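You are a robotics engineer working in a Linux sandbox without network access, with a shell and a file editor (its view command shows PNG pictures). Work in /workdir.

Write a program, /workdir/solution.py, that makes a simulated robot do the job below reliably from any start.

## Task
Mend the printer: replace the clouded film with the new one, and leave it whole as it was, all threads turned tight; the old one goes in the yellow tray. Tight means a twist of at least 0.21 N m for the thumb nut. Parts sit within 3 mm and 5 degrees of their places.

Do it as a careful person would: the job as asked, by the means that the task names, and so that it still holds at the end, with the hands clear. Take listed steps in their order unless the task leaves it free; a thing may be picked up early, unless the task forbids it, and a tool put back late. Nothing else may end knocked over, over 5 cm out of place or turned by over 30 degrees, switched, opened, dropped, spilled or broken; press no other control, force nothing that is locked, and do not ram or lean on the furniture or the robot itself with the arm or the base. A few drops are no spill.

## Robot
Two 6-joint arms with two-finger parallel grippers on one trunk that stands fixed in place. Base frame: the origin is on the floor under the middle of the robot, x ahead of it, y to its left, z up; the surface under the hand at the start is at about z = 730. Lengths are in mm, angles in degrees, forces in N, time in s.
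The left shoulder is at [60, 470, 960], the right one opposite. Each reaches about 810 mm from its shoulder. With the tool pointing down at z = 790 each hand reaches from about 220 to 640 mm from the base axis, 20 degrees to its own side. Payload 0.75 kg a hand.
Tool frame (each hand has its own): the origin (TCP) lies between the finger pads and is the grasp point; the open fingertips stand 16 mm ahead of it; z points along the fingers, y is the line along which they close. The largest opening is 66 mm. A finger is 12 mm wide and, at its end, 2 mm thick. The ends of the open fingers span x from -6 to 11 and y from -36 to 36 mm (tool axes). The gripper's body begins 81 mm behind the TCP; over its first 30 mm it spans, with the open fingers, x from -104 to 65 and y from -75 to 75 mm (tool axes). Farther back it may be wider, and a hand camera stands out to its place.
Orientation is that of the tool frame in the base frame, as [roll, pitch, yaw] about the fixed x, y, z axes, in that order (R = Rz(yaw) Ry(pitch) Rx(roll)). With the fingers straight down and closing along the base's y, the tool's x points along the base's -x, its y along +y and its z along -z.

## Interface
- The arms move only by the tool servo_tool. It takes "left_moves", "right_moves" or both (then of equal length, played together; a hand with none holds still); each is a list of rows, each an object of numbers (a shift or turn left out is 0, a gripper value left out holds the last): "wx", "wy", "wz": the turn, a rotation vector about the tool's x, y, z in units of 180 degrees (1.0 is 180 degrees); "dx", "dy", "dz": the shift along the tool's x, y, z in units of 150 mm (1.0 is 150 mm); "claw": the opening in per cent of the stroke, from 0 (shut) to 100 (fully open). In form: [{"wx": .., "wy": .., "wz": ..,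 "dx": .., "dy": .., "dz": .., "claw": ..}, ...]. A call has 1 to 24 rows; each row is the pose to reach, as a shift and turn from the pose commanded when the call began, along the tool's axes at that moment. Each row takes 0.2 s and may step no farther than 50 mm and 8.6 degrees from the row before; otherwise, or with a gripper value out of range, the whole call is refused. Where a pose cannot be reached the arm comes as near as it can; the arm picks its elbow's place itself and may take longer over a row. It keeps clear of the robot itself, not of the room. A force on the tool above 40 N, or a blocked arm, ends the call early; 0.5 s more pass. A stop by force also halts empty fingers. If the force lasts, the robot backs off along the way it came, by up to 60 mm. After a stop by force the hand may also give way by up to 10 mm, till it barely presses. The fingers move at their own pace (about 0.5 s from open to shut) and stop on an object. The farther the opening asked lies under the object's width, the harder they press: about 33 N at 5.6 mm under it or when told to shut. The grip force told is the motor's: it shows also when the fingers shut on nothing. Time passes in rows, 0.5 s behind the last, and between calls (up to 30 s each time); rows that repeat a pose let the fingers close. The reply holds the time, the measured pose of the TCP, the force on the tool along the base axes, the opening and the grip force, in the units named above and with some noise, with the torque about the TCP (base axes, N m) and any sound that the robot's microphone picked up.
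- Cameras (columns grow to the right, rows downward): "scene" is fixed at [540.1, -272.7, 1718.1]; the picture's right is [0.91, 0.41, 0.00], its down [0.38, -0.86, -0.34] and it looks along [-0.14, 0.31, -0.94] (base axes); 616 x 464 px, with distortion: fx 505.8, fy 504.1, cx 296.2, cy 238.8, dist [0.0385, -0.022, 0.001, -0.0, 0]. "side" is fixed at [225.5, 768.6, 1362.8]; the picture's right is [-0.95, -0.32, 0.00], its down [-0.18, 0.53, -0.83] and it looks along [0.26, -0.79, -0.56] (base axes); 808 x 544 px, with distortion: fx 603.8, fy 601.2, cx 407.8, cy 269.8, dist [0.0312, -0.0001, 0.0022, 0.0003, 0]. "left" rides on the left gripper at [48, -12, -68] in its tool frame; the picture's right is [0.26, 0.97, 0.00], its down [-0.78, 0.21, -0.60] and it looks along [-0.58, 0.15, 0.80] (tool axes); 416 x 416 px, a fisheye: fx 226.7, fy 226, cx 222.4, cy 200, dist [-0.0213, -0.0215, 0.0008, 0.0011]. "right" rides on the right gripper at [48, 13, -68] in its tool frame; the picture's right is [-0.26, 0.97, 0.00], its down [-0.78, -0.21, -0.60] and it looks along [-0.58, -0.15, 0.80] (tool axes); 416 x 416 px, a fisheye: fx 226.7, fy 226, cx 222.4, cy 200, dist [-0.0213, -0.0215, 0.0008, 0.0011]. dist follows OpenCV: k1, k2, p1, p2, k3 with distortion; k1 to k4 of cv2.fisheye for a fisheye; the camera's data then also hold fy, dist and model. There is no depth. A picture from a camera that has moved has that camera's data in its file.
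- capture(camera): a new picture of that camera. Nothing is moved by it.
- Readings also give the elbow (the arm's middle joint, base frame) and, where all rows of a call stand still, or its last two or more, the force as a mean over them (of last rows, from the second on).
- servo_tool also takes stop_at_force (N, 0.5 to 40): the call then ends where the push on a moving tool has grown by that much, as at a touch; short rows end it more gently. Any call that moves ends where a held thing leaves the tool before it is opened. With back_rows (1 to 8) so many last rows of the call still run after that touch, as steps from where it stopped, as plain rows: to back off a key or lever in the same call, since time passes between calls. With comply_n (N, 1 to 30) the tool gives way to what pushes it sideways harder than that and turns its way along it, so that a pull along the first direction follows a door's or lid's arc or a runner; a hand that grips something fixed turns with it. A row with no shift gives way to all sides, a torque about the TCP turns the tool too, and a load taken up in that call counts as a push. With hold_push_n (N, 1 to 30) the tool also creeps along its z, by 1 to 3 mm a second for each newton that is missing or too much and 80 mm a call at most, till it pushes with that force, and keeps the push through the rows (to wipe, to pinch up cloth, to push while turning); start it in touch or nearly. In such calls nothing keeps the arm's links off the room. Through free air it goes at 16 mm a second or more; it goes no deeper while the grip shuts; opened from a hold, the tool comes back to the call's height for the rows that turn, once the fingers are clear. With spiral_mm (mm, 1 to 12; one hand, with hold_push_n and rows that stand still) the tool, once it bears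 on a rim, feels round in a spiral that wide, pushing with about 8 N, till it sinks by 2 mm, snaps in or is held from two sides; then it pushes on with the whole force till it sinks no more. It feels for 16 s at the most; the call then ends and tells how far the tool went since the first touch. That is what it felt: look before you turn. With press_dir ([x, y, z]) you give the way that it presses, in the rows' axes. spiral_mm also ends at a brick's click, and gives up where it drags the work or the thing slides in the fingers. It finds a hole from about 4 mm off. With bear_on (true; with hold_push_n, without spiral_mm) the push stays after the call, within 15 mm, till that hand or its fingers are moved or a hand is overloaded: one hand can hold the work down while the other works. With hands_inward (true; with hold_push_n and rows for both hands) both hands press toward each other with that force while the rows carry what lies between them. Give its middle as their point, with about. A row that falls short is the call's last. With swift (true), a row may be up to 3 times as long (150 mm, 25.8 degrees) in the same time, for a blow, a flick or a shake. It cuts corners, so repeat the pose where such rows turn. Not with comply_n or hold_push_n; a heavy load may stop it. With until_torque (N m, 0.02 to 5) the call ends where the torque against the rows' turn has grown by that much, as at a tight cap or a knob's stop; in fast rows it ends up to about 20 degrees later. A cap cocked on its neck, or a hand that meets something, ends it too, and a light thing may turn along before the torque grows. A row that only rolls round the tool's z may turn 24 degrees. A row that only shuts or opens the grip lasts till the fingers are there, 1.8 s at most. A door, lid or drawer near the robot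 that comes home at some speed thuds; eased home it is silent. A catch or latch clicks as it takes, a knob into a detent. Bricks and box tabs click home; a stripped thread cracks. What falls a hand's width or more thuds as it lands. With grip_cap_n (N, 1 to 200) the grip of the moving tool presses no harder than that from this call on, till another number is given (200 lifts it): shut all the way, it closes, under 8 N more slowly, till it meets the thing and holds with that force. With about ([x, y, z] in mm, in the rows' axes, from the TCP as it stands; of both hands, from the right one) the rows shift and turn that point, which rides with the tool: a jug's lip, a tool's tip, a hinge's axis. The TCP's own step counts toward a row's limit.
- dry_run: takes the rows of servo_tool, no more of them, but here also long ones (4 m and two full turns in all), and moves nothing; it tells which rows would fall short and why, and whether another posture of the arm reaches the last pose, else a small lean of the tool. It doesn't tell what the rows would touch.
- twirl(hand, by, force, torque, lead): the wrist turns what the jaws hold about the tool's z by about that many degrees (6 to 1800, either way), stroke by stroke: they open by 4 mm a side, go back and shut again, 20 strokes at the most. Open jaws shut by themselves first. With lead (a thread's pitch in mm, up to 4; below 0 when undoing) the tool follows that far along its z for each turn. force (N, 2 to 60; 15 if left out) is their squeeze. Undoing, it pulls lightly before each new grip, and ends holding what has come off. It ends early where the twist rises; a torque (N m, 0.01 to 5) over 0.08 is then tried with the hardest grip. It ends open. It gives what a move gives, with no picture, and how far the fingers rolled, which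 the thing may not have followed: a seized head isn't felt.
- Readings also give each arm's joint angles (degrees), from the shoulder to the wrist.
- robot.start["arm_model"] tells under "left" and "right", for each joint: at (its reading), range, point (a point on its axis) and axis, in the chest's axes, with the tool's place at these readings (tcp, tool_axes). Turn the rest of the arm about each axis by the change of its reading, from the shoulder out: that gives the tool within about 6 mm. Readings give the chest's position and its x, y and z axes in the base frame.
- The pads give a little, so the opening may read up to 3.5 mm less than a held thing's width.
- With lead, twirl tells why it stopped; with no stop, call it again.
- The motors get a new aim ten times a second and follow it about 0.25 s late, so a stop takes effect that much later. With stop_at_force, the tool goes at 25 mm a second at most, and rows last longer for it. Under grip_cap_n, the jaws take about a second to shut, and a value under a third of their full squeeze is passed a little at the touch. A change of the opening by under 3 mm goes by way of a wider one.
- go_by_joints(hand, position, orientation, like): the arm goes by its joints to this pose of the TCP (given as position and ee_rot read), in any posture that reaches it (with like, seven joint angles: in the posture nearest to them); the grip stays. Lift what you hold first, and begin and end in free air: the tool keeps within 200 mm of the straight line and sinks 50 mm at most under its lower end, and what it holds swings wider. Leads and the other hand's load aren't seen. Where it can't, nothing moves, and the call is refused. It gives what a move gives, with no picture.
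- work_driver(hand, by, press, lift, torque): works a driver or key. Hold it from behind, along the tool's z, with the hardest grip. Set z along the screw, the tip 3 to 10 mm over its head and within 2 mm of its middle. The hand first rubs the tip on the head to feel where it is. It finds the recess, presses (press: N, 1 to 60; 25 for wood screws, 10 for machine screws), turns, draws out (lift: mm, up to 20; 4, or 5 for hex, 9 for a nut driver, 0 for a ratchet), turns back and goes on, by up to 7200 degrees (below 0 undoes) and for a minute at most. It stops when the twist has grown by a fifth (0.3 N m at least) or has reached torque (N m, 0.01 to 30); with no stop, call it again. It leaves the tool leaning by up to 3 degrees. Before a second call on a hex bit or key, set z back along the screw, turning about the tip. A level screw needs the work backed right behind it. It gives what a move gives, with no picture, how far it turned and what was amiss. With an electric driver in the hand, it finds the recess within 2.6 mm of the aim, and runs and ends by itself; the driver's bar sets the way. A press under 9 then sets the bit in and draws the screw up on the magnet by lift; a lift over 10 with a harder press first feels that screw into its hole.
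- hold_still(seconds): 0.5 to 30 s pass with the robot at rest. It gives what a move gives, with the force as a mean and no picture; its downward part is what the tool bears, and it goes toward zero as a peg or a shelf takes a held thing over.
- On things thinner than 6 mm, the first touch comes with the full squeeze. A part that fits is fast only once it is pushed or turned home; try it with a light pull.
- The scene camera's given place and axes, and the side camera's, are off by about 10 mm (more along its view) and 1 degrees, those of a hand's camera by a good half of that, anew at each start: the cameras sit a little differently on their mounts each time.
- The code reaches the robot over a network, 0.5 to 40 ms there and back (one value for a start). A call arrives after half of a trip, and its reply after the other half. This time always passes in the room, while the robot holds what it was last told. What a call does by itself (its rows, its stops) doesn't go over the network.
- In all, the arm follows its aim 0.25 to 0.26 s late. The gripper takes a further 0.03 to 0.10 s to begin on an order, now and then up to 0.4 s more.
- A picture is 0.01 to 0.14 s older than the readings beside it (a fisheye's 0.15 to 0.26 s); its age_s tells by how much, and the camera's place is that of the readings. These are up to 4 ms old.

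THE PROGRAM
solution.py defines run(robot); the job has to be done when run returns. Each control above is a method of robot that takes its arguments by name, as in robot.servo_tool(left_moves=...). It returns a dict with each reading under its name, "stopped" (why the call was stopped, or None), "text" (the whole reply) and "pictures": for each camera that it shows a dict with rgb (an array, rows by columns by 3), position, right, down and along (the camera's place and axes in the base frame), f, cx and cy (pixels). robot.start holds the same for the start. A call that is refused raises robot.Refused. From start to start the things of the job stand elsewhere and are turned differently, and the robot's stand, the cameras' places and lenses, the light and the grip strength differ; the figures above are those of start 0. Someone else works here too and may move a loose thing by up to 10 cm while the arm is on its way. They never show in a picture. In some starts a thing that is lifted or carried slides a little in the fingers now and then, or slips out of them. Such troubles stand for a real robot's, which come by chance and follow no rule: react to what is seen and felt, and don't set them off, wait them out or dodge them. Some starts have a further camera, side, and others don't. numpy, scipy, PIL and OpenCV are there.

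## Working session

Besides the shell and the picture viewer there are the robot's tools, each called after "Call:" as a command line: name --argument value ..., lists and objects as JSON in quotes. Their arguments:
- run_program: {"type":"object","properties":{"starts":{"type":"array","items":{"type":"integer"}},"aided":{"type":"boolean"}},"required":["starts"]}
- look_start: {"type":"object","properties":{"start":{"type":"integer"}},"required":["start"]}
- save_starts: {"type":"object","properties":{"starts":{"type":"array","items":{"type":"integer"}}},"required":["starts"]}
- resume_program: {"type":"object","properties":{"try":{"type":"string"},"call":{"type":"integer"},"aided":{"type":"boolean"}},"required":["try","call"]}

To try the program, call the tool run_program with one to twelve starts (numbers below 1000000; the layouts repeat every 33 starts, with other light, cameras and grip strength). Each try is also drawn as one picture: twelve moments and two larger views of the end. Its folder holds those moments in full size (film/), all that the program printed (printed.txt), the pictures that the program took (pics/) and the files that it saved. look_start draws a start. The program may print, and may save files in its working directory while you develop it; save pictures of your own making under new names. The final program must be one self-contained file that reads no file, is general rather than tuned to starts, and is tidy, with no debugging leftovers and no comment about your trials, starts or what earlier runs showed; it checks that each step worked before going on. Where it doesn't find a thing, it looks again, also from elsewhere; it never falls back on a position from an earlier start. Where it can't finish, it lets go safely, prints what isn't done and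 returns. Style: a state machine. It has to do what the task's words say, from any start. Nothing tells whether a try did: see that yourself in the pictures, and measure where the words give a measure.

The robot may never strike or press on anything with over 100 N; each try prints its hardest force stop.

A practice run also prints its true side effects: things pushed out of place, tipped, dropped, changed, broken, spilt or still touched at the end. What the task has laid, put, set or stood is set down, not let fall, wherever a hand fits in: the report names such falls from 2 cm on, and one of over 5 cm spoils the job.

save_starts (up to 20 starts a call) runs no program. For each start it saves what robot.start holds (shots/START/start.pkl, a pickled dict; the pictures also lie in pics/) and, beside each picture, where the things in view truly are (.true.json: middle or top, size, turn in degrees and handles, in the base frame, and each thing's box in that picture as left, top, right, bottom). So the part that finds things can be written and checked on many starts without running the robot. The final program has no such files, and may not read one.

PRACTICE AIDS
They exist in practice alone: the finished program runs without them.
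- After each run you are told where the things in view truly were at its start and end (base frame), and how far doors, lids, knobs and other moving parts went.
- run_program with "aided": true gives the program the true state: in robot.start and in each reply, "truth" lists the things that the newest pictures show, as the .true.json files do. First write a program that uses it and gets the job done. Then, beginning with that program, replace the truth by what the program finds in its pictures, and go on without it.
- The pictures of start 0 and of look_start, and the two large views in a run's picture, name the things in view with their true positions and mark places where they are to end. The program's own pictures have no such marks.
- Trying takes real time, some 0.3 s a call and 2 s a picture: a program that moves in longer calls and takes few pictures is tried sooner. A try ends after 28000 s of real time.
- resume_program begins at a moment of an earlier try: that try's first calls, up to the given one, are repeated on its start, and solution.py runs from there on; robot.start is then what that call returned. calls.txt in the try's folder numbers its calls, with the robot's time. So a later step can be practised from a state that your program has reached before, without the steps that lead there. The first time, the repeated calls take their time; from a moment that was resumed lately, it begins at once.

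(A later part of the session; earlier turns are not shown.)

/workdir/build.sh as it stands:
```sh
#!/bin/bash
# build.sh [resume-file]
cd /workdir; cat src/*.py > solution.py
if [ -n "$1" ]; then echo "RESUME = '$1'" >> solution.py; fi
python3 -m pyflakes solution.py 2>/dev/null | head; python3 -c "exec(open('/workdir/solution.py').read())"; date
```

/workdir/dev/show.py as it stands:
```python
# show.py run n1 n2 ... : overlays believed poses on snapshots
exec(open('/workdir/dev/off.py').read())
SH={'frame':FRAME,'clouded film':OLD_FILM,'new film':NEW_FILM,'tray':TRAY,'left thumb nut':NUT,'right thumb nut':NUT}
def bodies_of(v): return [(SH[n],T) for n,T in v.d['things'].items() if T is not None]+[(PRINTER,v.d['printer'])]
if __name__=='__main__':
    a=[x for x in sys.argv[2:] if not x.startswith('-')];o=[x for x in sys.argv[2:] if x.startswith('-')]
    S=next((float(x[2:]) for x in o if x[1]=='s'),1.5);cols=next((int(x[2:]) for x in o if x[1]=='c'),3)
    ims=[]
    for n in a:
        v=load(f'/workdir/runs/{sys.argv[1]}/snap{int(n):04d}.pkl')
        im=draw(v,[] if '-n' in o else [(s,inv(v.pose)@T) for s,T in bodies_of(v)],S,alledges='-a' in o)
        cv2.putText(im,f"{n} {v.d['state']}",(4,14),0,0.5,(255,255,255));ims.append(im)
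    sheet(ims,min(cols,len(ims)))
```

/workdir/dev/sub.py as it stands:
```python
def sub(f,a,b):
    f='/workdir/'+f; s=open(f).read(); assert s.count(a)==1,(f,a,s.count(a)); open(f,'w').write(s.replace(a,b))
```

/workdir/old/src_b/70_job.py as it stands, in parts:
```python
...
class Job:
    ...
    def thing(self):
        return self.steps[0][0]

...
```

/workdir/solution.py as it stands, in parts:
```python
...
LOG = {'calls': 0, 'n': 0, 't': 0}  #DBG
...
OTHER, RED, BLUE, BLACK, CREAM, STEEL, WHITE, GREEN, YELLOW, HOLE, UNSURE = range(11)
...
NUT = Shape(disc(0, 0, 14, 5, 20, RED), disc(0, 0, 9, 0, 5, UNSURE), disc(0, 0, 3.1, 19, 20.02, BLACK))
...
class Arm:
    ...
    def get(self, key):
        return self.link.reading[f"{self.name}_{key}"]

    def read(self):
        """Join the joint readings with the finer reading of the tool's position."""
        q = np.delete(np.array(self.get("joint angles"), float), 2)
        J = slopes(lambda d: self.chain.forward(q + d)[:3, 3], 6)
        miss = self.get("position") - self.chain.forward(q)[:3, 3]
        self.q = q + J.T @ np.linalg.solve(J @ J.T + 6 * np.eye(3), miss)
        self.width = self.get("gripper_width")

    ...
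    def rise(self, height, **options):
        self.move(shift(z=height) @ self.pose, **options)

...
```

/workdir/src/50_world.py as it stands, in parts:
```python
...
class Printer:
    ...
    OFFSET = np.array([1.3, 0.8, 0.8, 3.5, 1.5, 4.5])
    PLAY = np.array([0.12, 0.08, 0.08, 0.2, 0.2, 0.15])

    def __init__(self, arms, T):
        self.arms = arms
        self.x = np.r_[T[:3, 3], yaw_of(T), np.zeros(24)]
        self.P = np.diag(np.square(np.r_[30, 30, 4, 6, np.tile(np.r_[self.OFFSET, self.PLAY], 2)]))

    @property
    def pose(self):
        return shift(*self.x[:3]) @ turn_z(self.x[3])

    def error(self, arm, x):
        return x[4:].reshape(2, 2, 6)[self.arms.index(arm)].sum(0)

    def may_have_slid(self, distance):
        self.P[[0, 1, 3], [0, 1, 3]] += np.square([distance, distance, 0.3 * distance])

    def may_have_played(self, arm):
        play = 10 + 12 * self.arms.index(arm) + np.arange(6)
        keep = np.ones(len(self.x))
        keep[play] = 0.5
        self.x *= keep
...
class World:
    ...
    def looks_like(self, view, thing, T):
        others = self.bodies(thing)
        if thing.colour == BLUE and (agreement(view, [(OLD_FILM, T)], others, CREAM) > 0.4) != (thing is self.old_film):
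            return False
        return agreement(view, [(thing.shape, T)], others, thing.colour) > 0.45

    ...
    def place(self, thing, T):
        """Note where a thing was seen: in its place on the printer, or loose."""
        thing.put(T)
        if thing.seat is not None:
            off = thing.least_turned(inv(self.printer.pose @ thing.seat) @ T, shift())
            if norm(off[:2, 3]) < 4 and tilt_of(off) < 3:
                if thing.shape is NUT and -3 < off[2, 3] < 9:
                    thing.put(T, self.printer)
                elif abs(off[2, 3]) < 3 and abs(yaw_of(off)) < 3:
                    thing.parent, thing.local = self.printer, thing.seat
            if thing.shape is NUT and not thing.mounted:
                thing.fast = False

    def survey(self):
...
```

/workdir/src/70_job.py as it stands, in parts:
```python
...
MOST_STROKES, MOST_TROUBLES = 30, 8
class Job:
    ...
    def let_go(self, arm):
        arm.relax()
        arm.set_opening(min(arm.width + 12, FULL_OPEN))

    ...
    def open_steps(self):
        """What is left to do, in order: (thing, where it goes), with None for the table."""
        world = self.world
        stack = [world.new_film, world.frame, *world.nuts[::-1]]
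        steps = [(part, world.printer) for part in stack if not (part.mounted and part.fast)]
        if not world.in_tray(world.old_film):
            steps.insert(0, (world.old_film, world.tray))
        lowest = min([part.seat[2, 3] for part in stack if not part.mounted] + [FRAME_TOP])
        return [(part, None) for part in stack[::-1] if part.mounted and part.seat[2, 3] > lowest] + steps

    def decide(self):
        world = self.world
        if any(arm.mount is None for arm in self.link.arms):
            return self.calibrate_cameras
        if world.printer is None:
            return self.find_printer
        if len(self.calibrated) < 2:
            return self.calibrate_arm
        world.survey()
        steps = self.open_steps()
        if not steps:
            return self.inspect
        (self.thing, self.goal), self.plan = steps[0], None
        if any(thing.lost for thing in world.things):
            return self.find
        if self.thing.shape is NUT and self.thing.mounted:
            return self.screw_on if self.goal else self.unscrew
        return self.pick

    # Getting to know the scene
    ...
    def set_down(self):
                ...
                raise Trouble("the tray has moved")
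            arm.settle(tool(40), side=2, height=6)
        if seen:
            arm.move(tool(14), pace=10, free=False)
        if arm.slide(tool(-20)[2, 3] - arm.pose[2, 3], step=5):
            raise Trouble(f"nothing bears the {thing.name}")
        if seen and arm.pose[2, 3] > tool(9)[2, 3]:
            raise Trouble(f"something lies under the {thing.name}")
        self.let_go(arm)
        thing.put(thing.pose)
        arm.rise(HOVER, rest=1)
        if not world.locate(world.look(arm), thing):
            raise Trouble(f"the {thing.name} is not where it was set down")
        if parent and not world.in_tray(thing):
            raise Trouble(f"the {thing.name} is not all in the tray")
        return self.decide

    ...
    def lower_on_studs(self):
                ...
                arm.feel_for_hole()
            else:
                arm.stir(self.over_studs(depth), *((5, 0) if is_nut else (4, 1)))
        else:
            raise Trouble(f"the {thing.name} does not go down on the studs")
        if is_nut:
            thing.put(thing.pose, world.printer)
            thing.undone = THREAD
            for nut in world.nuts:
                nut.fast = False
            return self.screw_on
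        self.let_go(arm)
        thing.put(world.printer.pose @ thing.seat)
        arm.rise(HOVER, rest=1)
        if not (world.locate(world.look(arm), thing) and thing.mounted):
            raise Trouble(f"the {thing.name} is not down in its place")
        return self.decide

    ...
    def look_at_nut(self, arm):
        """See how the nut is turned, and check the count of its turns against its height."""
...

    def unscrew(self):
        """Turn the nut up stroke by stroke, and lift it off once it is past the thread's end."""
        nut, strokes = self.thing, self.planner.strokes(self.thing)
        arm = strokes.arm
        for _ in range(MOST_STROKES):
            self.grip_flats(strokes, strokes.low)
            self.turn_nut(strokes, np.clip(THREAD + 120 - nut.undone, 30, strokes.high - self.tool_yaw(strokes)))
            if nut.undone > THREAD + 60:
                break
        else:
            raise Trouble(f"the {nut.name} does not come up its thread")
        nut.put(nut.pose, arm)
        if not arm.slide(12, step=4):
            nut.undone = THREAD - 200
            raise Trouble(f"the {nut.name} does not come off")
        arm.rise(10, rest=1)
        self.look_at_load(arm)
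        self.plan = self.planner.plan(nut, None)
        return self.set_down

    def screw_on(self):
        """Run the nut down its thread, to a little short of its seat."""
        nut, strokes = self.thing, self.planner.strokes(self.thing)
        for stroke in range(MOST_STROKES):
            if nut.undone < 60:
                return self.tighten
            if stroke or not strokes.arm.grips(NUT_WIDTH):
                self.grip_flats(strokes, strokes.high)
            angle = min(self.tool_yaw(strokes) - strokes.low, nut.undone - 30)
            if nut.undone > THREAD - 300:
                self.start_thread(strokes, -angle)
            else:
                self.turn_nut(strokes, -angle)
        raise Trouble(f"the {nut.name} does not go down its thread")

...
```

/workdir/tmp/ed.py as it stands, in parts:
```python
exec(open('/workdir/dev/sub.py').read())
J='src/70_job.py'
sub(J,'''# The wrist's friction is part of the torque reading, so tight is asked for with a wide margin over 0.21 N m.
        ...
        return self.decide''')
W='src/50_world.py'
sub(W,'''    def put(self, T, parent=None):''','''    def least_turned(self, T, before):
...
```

```bash
cd /workdir && cat src/60_plan.py src/90_dbg.py; cat dev/sub.py; cat dev/tight.py
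```

```text
# ---------------------------------------------------------------------------
# Choosing grips, places and ways
# ---------------------------------------------------------------------------

HOVER = 50.0
# target is the thing's pose relative to its new parent.
Plan = namedtuple("Plan", "arm grip parent target")
# The arm, lean and range of tool yaws (printer's frame) for turning a nut.
Strokes = namedtuple("Strokes", "arm lean low high")


class Planner:
    """Plans by least cost; a grip or a spot that has failed before costs more."""

    def __init__(self, world):
        self.world, self.arms = world, world.link.arms
        self.failed = []

    def obstacles(self, *without):
        return self.world.bodies(*without) + [(PLATFORM, shift())] + [(shape, self.world.printer.pose) for shape in BACKDROP]

    def clearance(self, points, obstacles):
        return min(points[:, 2].min() - self.world.table, *[shape.distance(T, points) for shape, T in obstacles])

    def awkwardness(self, arm, T, opening, obstacles, hover=HOVER):
        """A cost for working at a tool pose; infinite where it is out of reach or blocked."""
        q = arm.joints_for(T)
        if joint_margin(q) < 1 or q[2] < 35 or joint_margin(arm.joints_for(shift(z=hover) @ T)) < -2:
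            return np.inf
        points = hand_points(round(opening))
        if self.clearance(apply(T, points), obstacles) < 1:
            return np.inf
        room = self.clearance(apply(T, points[points[:, 2] < -20]), obstacles)
        return np.square(np.maximum([(50 - q[2]) / 10, (15 - joint_margin(q)) / 5, (15 - room) / 5], 0)).sum()

    def lookout(self, arm, point, distance, height, bearing=0, yaw=0):
        """A tool pose from which the hand's camera sees a point, drawn back as far as the arm's reach asks."""
        x, y, _ = point - arm.chain.shoulder
        toward = shift(*point) @ turn_z(np.degrees(np.arctan2(y, x)) - arm.side * bearing)
        for back in range(0, 300, 20):
            T = toward @ shift(-distance - back, 0, height) @ turn_z(arm.side * yaw) @ turn_y(-10 - back / 8) @ DOWN
            if self.awkwardness(arm, T, FULL_OPEN, self.obstacles(), 0) < 3:
                return T
        raise Trouble(f"the {arm.name} hand finds no place to look from")

    def strokes(self, nut):
        """The widest stroke that either arm can make, leaning no more than it must."""
        seat, obstacles = self.world.printer.pose @ nut.seat, self.obstacles(nut)
        best, best_span = None, 0
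        for lean in (0, 10, 20, 30):
            for arm in self.arms:
                x, y, _ = apply(inv(seat), arm.chain.shoulder)
                low = None
                for yaw in np.degrees(np.arctan2(-y, -x)) + np.arange(-180, 181, 6):
                    T = seat @ nut_grip(yaw, lean).tool
                    if np.isinf(self.awkwardness(arm, T, 42, obstacles, 25)):
                        low = None
                    elif low is None:
                        low = yaw
                    elif yaw - low - lean > best_span and yaw - low >= 60:
                        best, best_span = Strokes(arm, lean, low, yaw), yaw - low - lean
            if best_span > 200:
                break
        if best is None:
            raise Trouble(f"no arm can turn the {nut.name}")
        trace('  strokes', best.arm.name, best[1:])  #DBG
        return best

    def reserved(self, thing):
        """The room on the table that a thing must leave for the steps that follow."""
        film, frame, reserved = self.world.new_film, self.world.frame, []
        if thing is not film:
            reserved.append((ROOM_AT_TAB, film.pose))
        if thing.shape is NUT and frame.mounted:
            plan = self.direct(frame, None, self.holds(frame, frame.pose), frame.pose)
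            reserved += [(FRAME, plan.target)] if plan else []
        return reserved

    def spots(self, thing):
        """Poses (with costs) at which a thing could be set down on the free mat."""
        bare = cv2.morphologyEx(np.uint8(self.world.bare), cv2.MORPH_CLOSE, np.ones((3, 3))) > 0
        room = room_in(bare & ~footprint(self.obstacles(thing) + self.reserved(thing)))
        off_mat = room_in(~self.world.mat)
        centres = GRID[::3, ::5][room[::3, ::5] > 20]
        home, spots = (self.world.printer.pose @ thing.seat)[:2, 3], []
        for yaw in range(0, 360, 30):
            turn = turn_z(yaw_of(self.world.printer.pose) + yaw)
            cells = (centres[:, None] + apply(turn, thing.shape.points)[:, :2] - GRID[0, 0]) / CELL
            cells = tuple(np.clip(cells.round().astype(int), 0, np.array(room.shape) - 1).T)
            for centre, gap, overhang in zip(centres, room[cells].min(0), off_mat[cells].max(0)):
                if gap > 8:
                    cost = norm(centre - home) / 60 + max(35 - gap, 0) / 8 + min(overhang, 30) / 5
                    cost += sum(2 for plan in self.failed if norm(plan.target[:2, 3] - centre) < 30)
                    spots.append((cost, shift(*centre, self.world.table) @ turn))
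        return sorted(spots, key=lambda spot: spot[0])

    def holds(self, thing, T):
        """The ways (cost, arm, grip) to take a thing that lies at T."""
        obstacles = self.obstacles(thing) + [(thing.shape, T)]
        holds = [(grip.cost + sum(2 for plan in self.failed if plan.grip is grip)
                  + self.awkwardness(arm, T @ grip.tool, grip.width + 14, obstacles), arm, grip)
                 for arm in self.arms for grip in thing.grips]
        return sorted((hold for hold in holds if hold[0] < np.inf), key=lambda hold: hold[0])

    def direct(self, thing, parent, holds, start, accept=lambda target: True):
        """The best plan that brings a thing from a start to a parent (None for the table) with one of these holds."""
        if parent is None:
            targets = self.spots(thing)
        elif parent is self.world.tray:
            targets = [(0, turn_z(yaw) @ shift(15, 0, 4)) for yaw in (0, 180)]
        elif thing.shape is NUT:
            strokes = self.strokes(thing)
            for _, arm, grip in holds:
                target = nut_grip(strokes.high - 3, strokes.lean).tool @ inv(grip.tool)
                if arm is strokes.arm and tilt_of(target) < 5:
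                    return Plan(arm, grip, parent, thing.seat @ turn_z(yaw_of(target)))
            return None
        else:
            targets = [(0, thing.seat @ turn_z(yaw)) for yaw in range(0, 360, thing.period)]
        obstacles, best, best_cost = self.obstacles(thing), None, np.inf
        for target_cost, target in targets:
            T = target if parent is None else parent.pose @ target
            for hold_cost, arm, grip in holds:
                if target_cost + hold_cost >= best_cost:
                    break
                cost = target_cost + hold_cost + abs(arm.joints_for(T @ grip.tool) - arm.joints_for(start @ grip.tool))[5] / 90
                if cost < best_cost:
                    cost += self.awkwardness(arm, T @ grip.tool, grip.width + 12, obstacles)
                if cost < best_cost:
                    if not accept(T):
                        break
                    best, best_cost = Plan(arm, grip, parent, target), cost
        return best

    def plan(self, thing, parent):
        """A plan that brings a thing to a parent, or else to a spot on the table from which one does."""
        if thing.parent in self.arms:
            holds = [(0, thing.parent, Grip(inv(thing.local), thing.parent.width, 0))]
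        else:
            holds = self.holds(thing, thing.pose)
        plan = self.direct(thing, parent, holds, thing.pose)
        if plan is None and parent is not None:
            plan = self.direct(thing, None, holds[:12], thing.pose,
                               lambda T: self.direct(thing, parent, self.holds(thing, T), T))
        if plan is None:
            raise Trouble(f"there is no way to move the {thing.name}")
        trace('  plan', thing.name, plan.arm.name, 'yaw', round(yaw_of(plan.grip.tool @ DOWN)), 'lean', round(np.degrees(np.arcsin(-plan.grip.tool[2, 0]))), type(plan.parent).__name__, plan.target[:3, 3], round(yaw_of(plan.target)))  #DBG
        return plan

    def route(self, arm, goal, opening):
        """Joint angles, row by row, on the lowest way that keeps the hand and its load clear."""
        load = self.world.held_by(arm)
        points, obstacles = hand_points(round(opening)), self.obstacles(load)
        if load:
            points = np.r_[points, apply(load.local, load.shape.points)]
        ends = [arm.pose, goal]
        gaps = [self.clearance(apply(T, points), obstacles) for T in ends]

        def clear(q):
            T = arm.pose_at(q)
            need = min(15, *[min(gap - 2, 4) + 0.5 * norm((T - end)[:2, 3]) for gap, end in zip(gaps, ends)])
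            return self.clearance(apply(T, points), obstacles) >= need

        x, y = (goal - arm.pose)[:2, 3]
        for detour, level in product(([], [shift(x=x)], [shift(y=y)]), self.world.table + np.arange(60, 400, 20)):
            up, down = ([shift(z=share * max(level - T[2, 3], 0)) @ T for share in (0.2, 0.5, 1)] for T in ends)
            corners = [arm.drawn_in(T) for T in up + [aside @ up[-1] for aside in detour] + down[::-1]]
            corners = [arm.q, *np.clip(corners, JOINT_LOW - 2, JOINT_HIGH + 2), arm.joints_for(goal)]
            path = arm.through(corners, *((30, 8) if load else (55, 16)))
            if all(map(clear, [*path, *(path[1:] + path[:-1]) / 2])):
                trace('  route', arm.name, round(level), len(detour), len(path), np.round(gaps))  #DBG
                return path
        raise Trouble(f"the {arm.name} arm finds no clear way")


def snap(world, view):  #DBG
    if LOG.get('f'): pickle.dump(dict(pic=view.picture, cam=view.camera, pose=view.pose, free=np.packbits(view.free > 0), state=LOG.get('state'), printer=world.printer.pose, things={t.name: t.pose for t in world.things}, arms={a.name: (a.q, a.error, a.mount, a.width) for a in world.link.arms}, truth=LOG.get('truth')), open(f'snap{view.n:04d}.pkl', 'wb'))  #DBG
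def versus(world, thing, T):  #DBG
    name = {'frame': 'vat frame', 'tray': 'yellow tray'}.get(thing.name, 'thumb nut' if 'nut' in thing.name else thing.name)  #DBG
    c = apply(T, (thing.shape.low + thing.shape.high) / 2)  #DBG
    ts = [t for t in LOG.get('truth') or [] if t['name'] == name and 'centre' in t]  #DBG
    if not ts: return ''  #DBG
    t = min(ts, key=lambda t: norm(c - t['centre']))  #DBG
    return 'err %s %.0f tilt %s' % (np.round(c - t['centre'], 1), (yaw_of(T) - 90 - t['yaw'] + thing.period / 2) % thing.period - thing.period / 2, t['tilt'])  #DBG
CLASSES = 'Job Link Arm Chain World Printer Thing Planner Grip Shape Plan Strokes'.split()  #DBG
SHARED = 'NUT FRAME OLD_FILM NEW_FILM TRAY NUT_GRIPS FRAME_GRIPS FILM_GRIPS'.split()  #DBG
def checkpoint(job, state):  #DBG
    LOG['state'] = state.__name__ + (' ' + job.thing.name if job.thing else '')  #DBG
    trace('STATE', LOG['state'], 'cpu %.0f' % time.process_time())  #DBG
    if not LOG.get('f'): return  #DBG
    class P(pickle.Pickler):  #DBG
        def persistent_id(self, o):  #DBG
            if o is job.link.robot: return 'robot'  #DBG
            if o is job.link.reading: return 'reading'  #DBG
            return next((n for n in CLASSES + SHARED if globals()[n] is o), None)  #DBG
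    with open('job%04d.pkl' % LOG['calls'], 'wb') as f: P(f).dump((job, state.__name__, LOG['calls']))  #DBG
    pickle.dump(LOG.get('moves'), open('moves.pkl', 'wb'))  #DBG
def load_job(path, robot):  #DBG
    reading = dict(robot.start)  #DBG
    class U(pickle.Unpickler):  #DBG
        def persistent_load(self, n): return robot if n == 'robot' else reading if n == 'reading' else globals()[n]  #DBG
    return U(open(path, 'rb')).load()  #DBG
def dev_run(robot):  #DBG
    LOG['f'] = open('log.txt', 'w')  #DBG
    if not globals().get('RESUME'): return False  #DBG
    job, state, LOG['calls'] = min((load_job('/workdir/runs/' + p, robot) for p in RESUME.split()), key=lambda j: sum(norm(a.q - np.delete(a.get('joint angles'), 2)) for a in j[0].link.arms))  #DBG
    job.planner.__dict__.setdefault('failed', []); job.troubles.clear()  #DBG
    job.run(getattr(job, state))  #DBG
    return True  #DBG
def sub(f,a,b):
    f='/workdir/'+f; s=open(f).read(); assert s.count(a)==1,(f,a,s.count(a)); open(f,'w').write(s.replace(a,b))
import sys,glob,re,pickle,numpy as np
for run in sorted(sum([glob.glob(f'/workdir/runs/{p}*') for p in sys.argv[1:]],[])):
    yaws={}
    for f in sorted(glob.glob(run+'/snap*.pkl')):
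        d=pickle.load(open(f,'rb'))
        for t in d['truth'] or []:
            if t['name']=='thumb nut' and t['centre'][2]>825: yaws.setdefault('l' if t['centre'][1]>d['printer'][1,3] else 'r',[]).append((int(f[-8:-4]),t['yaw']))
    out=run.split('/')[-1]
    def at(side,n,after): 
        c=[y for k,y in yaws.get(side,[]) if (k>=n if after else k<=n)]
        return (c[0] if after else c[-1]) if c else np.nan
    start={}
    for l in open(run+'/log.txt'):
        n=int(l[1:].split()[0]) if l.startswith('[') else n
        if 'STATE screw_on' in l: side=l.split('screw_on ')[1][0];start.setdefault(side,at(side,n,False))
        if 'strokes' in l: lean=l.split('(')[1].split(',')[0]
        if 'STATE tighten' in l: out+=f'\n   {side}{lean}:'
        if '  grip' in l: g=n
        if 'tight at' in l:
            t=np.array(re.findall(r'\[(.*?)\]',l)[1].split(),float)
            out+=' %s n%d max%.2f m2 %.2f turn%.0f tot%.0f |'%('no' if 'not' in l else 'OK',len(t)-1,t.max(),((t[1:]+t[:-1])/2).max() if len(t)>1 else 0,(at(side,g,False)-at(side,n,True)+20)%360-20,(start[side]-at(side,n,True)+180)%360-180)
    print(out)
```

```bash
cd /workdir && mkdir -p old/s22 && cp src/*.py old/s22/ && python3 dev/tight.py 022 | head -60; cat tmp/t3.py; cat dev/refit.py
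```

```text
022_start135
   r0: no n16 max0.35 m2 0.32 turn82 tot51 | no n7 max0.39 m2 0.34 turn24 tot75 | no n5 max0.39 m2 0.36 turn11 tot86 | OK n2 max0.48 m2 0.44 turn2 tot88 |
   l0: OK n12 max0.53 m2 0.49 turn62 tot31 |
   r0: OK n2 max0.55 m2 0.55 turn0 tot85 |
022_start136
   r0: no n15 max0.24 m2 0.21 turn79 tot46 | no n7 max0.30 m2 0.29 turn26 tot72 | no n7 max0.29 m2 0.29 turn11 tot83 | no n3 max0.30 m2 0.29 turn0 tot83 | no n16 max0.36 m2 0.35 turn16 tot99 | no n3 max0.39 m2 0.36 turn5 tot104 | no n15 max0.40 m2 0.33 turn9 tot113 |
   r0: no n3 max0.40 m2 0.39 turn5 tot118 | no n3 max0.54 m2 0.41 turn3 tot121 | OK n3 max0.48 m2 0.46 turn2 tot123 |
   l0: OK n12 max0.56 m2 0.52 turn61 tot29 |
   r0: OK n2 max0.68 m2 0.62 turn0 tot123 |
022_start137
   r0: no n16 max0.45 m2 0.43 turn79 tot50 | no n17 max0.39 m2 0.39 turn33 tot83 | no n3 max0.46 m2 0.45 turn4 tot87 | no n13 max0.45 m2 0.41 turn11 tot98 | no n4 max0.39 m2 0.36 turn9 tot107 | OK n2 max0.58 m2 0.52 turn0 tot107 |
   l0: OK n12 max0.55 m2 0.50 turn59 tot30 |
   r0: OK n2 max0.66 m2 0.61 turn0 tot107 |
022_start139
   r20: no n16 max0.31 m2 0.29 turn81 tot56 | no n17 max0.32 m2 0.30 turn32 tot88 | no n5 max0.30 m2 0.28 turn10 tot98 | no n5 max0.47 m2 0.39 turn1 tot99 | no n4 max0.32 m2 0.32 turn1 tot100 | no n4 max0.29 m2 0.28 turn0 tot100 | OK n2 max0.38 m2 0.37 turn-1 tot99 |
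   l0: OK n12 max0.56 m2 0.53 turn58 tot28 |
   r20: OK n2 max0.55 m2 0.52 turn0 tot97 |
022_start141
   r0: OK n12 max0.49 m2 0.47 turn61 tot30 |
   l0: OK n11 max0.53 m2 0.47 turn57 tot29 |
   r0: OK n2 max0.62 m2 0.59 turn4 tot34 |
022_start142
   r0: OK n15 max0.51 m2 0.49 turn69 tot36 |
   l30: OK n14 max0.59 m2 0.54 turn79 tot45 |
   r0: OK n2 max0.69 m2 0.67 turn2 tot38 |
022_start143
   r0: no n16 max0.26 m2 0.24 turn82 tot52 | no n5 max0.30 m2 0.29 turn9 tot61 | no n4 max0.37 m2 0.36 turn11 tot72 | no n11 max0.33 m2 0.32 turn20 tot92 | no n3 max0.37 m2 0.36 turn3 tot95 | no n17 max0.37 m2 0.36 turn3 tot98 | OK n2 max0.48 m2 0.46 turn1 tot99 |
   l0: OK n12 max0.55 m2 0.47 turn60 tot27 |
   r0: OK n2 max0.67 m2 0.63 turn0 tot96 |
022_start144
   r0: no n16 max0.24 m2 0.24 turn83 tot50 | no n17 max0.35 m2 0.32 turn34 tot84 | no n17 max0.43 m2 0.42 turn17 tot101 | no n17 max0.40 m2 0.35 turn4 tot105 | no n17 max0.40 m2 0.40 turn3 tot108 | no n17 max0.41 m2 0.36 turn1 tot109 | OK n2 max0.40 m2 0.35 turn0 tot109 |
   l0: OK n12 max0.48 m2 0.47 turn59 tot28 |
   r0: OK n2 max0.60 m2 0.57 turn0 tot103 |
022_start145
   r0: no n17 max0.47 m2 0.40 turn79 tot51 | no n7 max0.33 m2 0.32 turn19 tot70 | no n3 max0.34 m2 0.34 turn1 tot71 | OK n2 max0.51 m2 0.47 turn1 tot72 |
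   l0: OK n12 max0.53 m2 0.49 turn58 tot30 |
   r0: OK n2 max0.63 m2 0.60 turn1 tot69 |
022_start146
   r0: OK n14 max0.54 m2 0.52 turn66 tot32 |
   l0: OK n13 max0.56 m2 0.54 turn62 tot34 |
   r0: OK n2 max0.63 m2 0.59 turn5 tot36 |
022_start147
   r0: no n16 max0.30 m2 0.29 turn80 tot49 | no n17 max0.43 m2 0.40 turn42 tot91 | OK n6 max0.50 m2 0.46 turn5 tot96 |
   l0: OK n12 max0.53 m2 0.51 turn59 tot29 |
   r0: OK n2 max0.54 m2 0.54 turn0 tot91 |
022_start149
   r0: no n15 max0.25 m2 0.21 turn79 tot43 | no n8 max0.33 m2 0.32 turn27 tot70 | no n6 max0.30 m2 0.29 turn15 tot85 | no n17 max0.38 m2 0.36 turn11 tot96 | no n3 max0.41 m2 0.39 turn3 tot99 | OK n14 max0.41 m2 0.39 turn7 tot106 |
   l0: OK n13 max0.53 m2 0.47 turn64 tot32 |
   r0: OK n2 max0.59 m2 0.55 turn0 tot106 |
exec(open('/workdir/dev/show.py').read().split("if __name__")[0])
PAL=np.uint8([(128,128,128),(0,0,255),(255,0,0),(0,0,0),(180,255,255),(0,0,0),(255,255,255),(0,160,0),(0,220,220),(0,0,0),(255,0,255)])
ims=[]
for r,n in (('022_start135',175),('022_start135',253),('022_start139',321)):
    v=load(f'/workdir/runs/{r}/snap{n:04d}.pkl');T=v.d['things']['frame']
    o=[b for b in bodies_of(v) if b[1] is not T]
    f=Fit(v,[(FRAME,shift())],T,spread((8,8,2,1,1,10)),o,14);print(r,n,round(f.quality,2),f.count,agreement(v,[(FRAME,f.pose)],o,BLACK))
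    ims.append(np.vstack([draw(v,[(FRAME,inv(v.pose)@f.pose)],1.2),cv2.resize(PAL[v.labels],None,fx=1.2,fy=1.2)]))
sheet(ims,3)
# refit.py run:n:thing ... : refit a thing in snapshots and draw
exec(open('/workdir/dev/show.py').read().split("if __name__")[0])
ims=[]
for a in sys.argv[1:]:
    r,n,name=a.split(':');v=load(f'/workdir/runs/{r}/snap{int(n):04d}.pkl')
    sh,T=(PRINTER,v.d['printer']) if name=='printer' else next((SH[k],T) for k,T in v.d['things'].items() if k.startswith(name))
    o=[b for b in bodies_of(v) if b[1] is not T]
    f=Fit(v,[(sh,shift())],T,spread((8,8,2,1,1,10)),o,14);print(a,round(f.quality,2),f.count,untwist(inv(T)@f.pose))
    ims.append(draw(v,[(s,inv(v.pose)@P) for s,P in [(sh,f.pose)]+o],1.5)[:440])
sheet(ims,3)
```

```bash
cd /workdir && cat > tmp/e1.py <<'EOF'
exec(open('/workdir/dev/sub.py').read())
sub('src/50_world.py','''    @property
    def pose(self):
        return self.local if self.parent is None''','''    @property
    def seated(self):
        return self.mounted and self.undone < 40

    @property
    def pose(self):
        return self.local if self.parent is None''')
sub('src/50_world.py','''others, thing.colour) > 0.45''','''others, thing.colour) > (0.2 if thing.colour == BLACK else 0.45)''')
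sub('src/70_job.py','''        steps = [(part, world.printer) for part in stack if not (part.mounted and part.fast)]
''','''        steps = [(part, world.printer) for part in stack if not part.seated]
        steps += [(part, world.printer) for part in stack if part.seated and not part.fast]
''')
sub('src/70_job.py','''        if self.thing.shape is NUT and self.thing.mounted:
            return self.screw_on if self.goal else self.unscrew
        return self.pick
''','''        if self.thing.shape is not NUT or not self.thing.mounted:
            return self.pick
        if self.goal is None:
            return self.unscrew
        return self.tighten if self.thing.seated else self.screw_on
''')
sub('src/70_job.py','''        """Run the nut down its thread, to a little short of its seat."""
        nut, strokes = self.thing, self.planner.strokes(self.thing)
        for stroke in range(MOST_STROKES):
            if nut.undone < 60:
                return self.tighten
''','''        """Run the nut down its thread to its seat. Tightening waits until both nuts are there."""
        nut, strokes = self.thing, self.planner.strokes(self.thing)
        for stroke in range(MOST_STROKES):
            if all(each.seated for each in self.world.nuts):
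                return self.tighten
            if nut.seated:
                self.leave_nut(strokes.arm)
                return self.decide
''')
sub('src/70_job.py','''strokes.low, nut.undone - 30)''','''strokes.low, nut.undone - 10)''')
sub('src/70_job.py','''                    self.let_go(arm)
                    arm.rise(25, rest=1)
                    self.look_at_nut(arm)
                    return self.decide
''','''                    self.leave_nut(arm)
                    if not LOG.get('rechecked') and all(n.fast for n in self.world.nuts): LOG['rechecked'] = True; [setattr(n, 'fast', n is nut) for n in self.world.nuts]  #DBG
                    return self.decide
''')
sub('src/70_job.py','''    def unscrew(self):''','''    def leave_nut(self, arm):
        self.let_go(arm)
        arm.rise(25, rest=1)
        self.look_at_nut(arm)

    def unscrew(self):''')
sub('src/70_job.py','''            for nut in world.nuts:
                nut.fast = False
''','''            thing.fast = False
''')
EOF
python3 tmp/e1.py && ./build.sh && echo "STOP_AFTER=3" >> solution.py; grep -n "undone" src/*.py | grep -v DBG
```

```text
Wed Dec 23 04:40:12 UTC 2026
src/50_world.py:79:    A nut is fast when it is tight, and undone by so many degrees from there.
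src/50_world.py:87:        self.fast, self.undone = True, 0.0
src/50_world.py:95:        return self.mounted and self.undone < 40
src/70_job.py:269:            thing.undone = THREAD
src/70_job.py:298:        nut.undone = np.clip(nut.undone, 360 * (gap - 2) / PITCH, 360 * (gap + 2) / PITCH)
src/70_job.py:326:        nut.local, nut.undone, nut.fast = nut.local @ shift(z=rise) @ turn_z(angle), nut.undone + angle, False
src/70_job.py:341:            self.turn_nut(strokes, np.clip(THREAD + 120 - nut.undone, 30, strokes.high - self.tool_yaw(strokes)))
src/70_job.py:342:            if nut.undone > THREAD + 60:
src/70_job.py:348:            nut.undone = THREAD - 200
src/70_job.py:366:            angle = min(self.tool_yaw(strokes) - strokes.low, nut.undone - 10)
src/70_job.py:367:            if nut.undone > THREAD - 300:
src/70_job.py:397:                    nut.undone, nut.fast = 0.0, True
```

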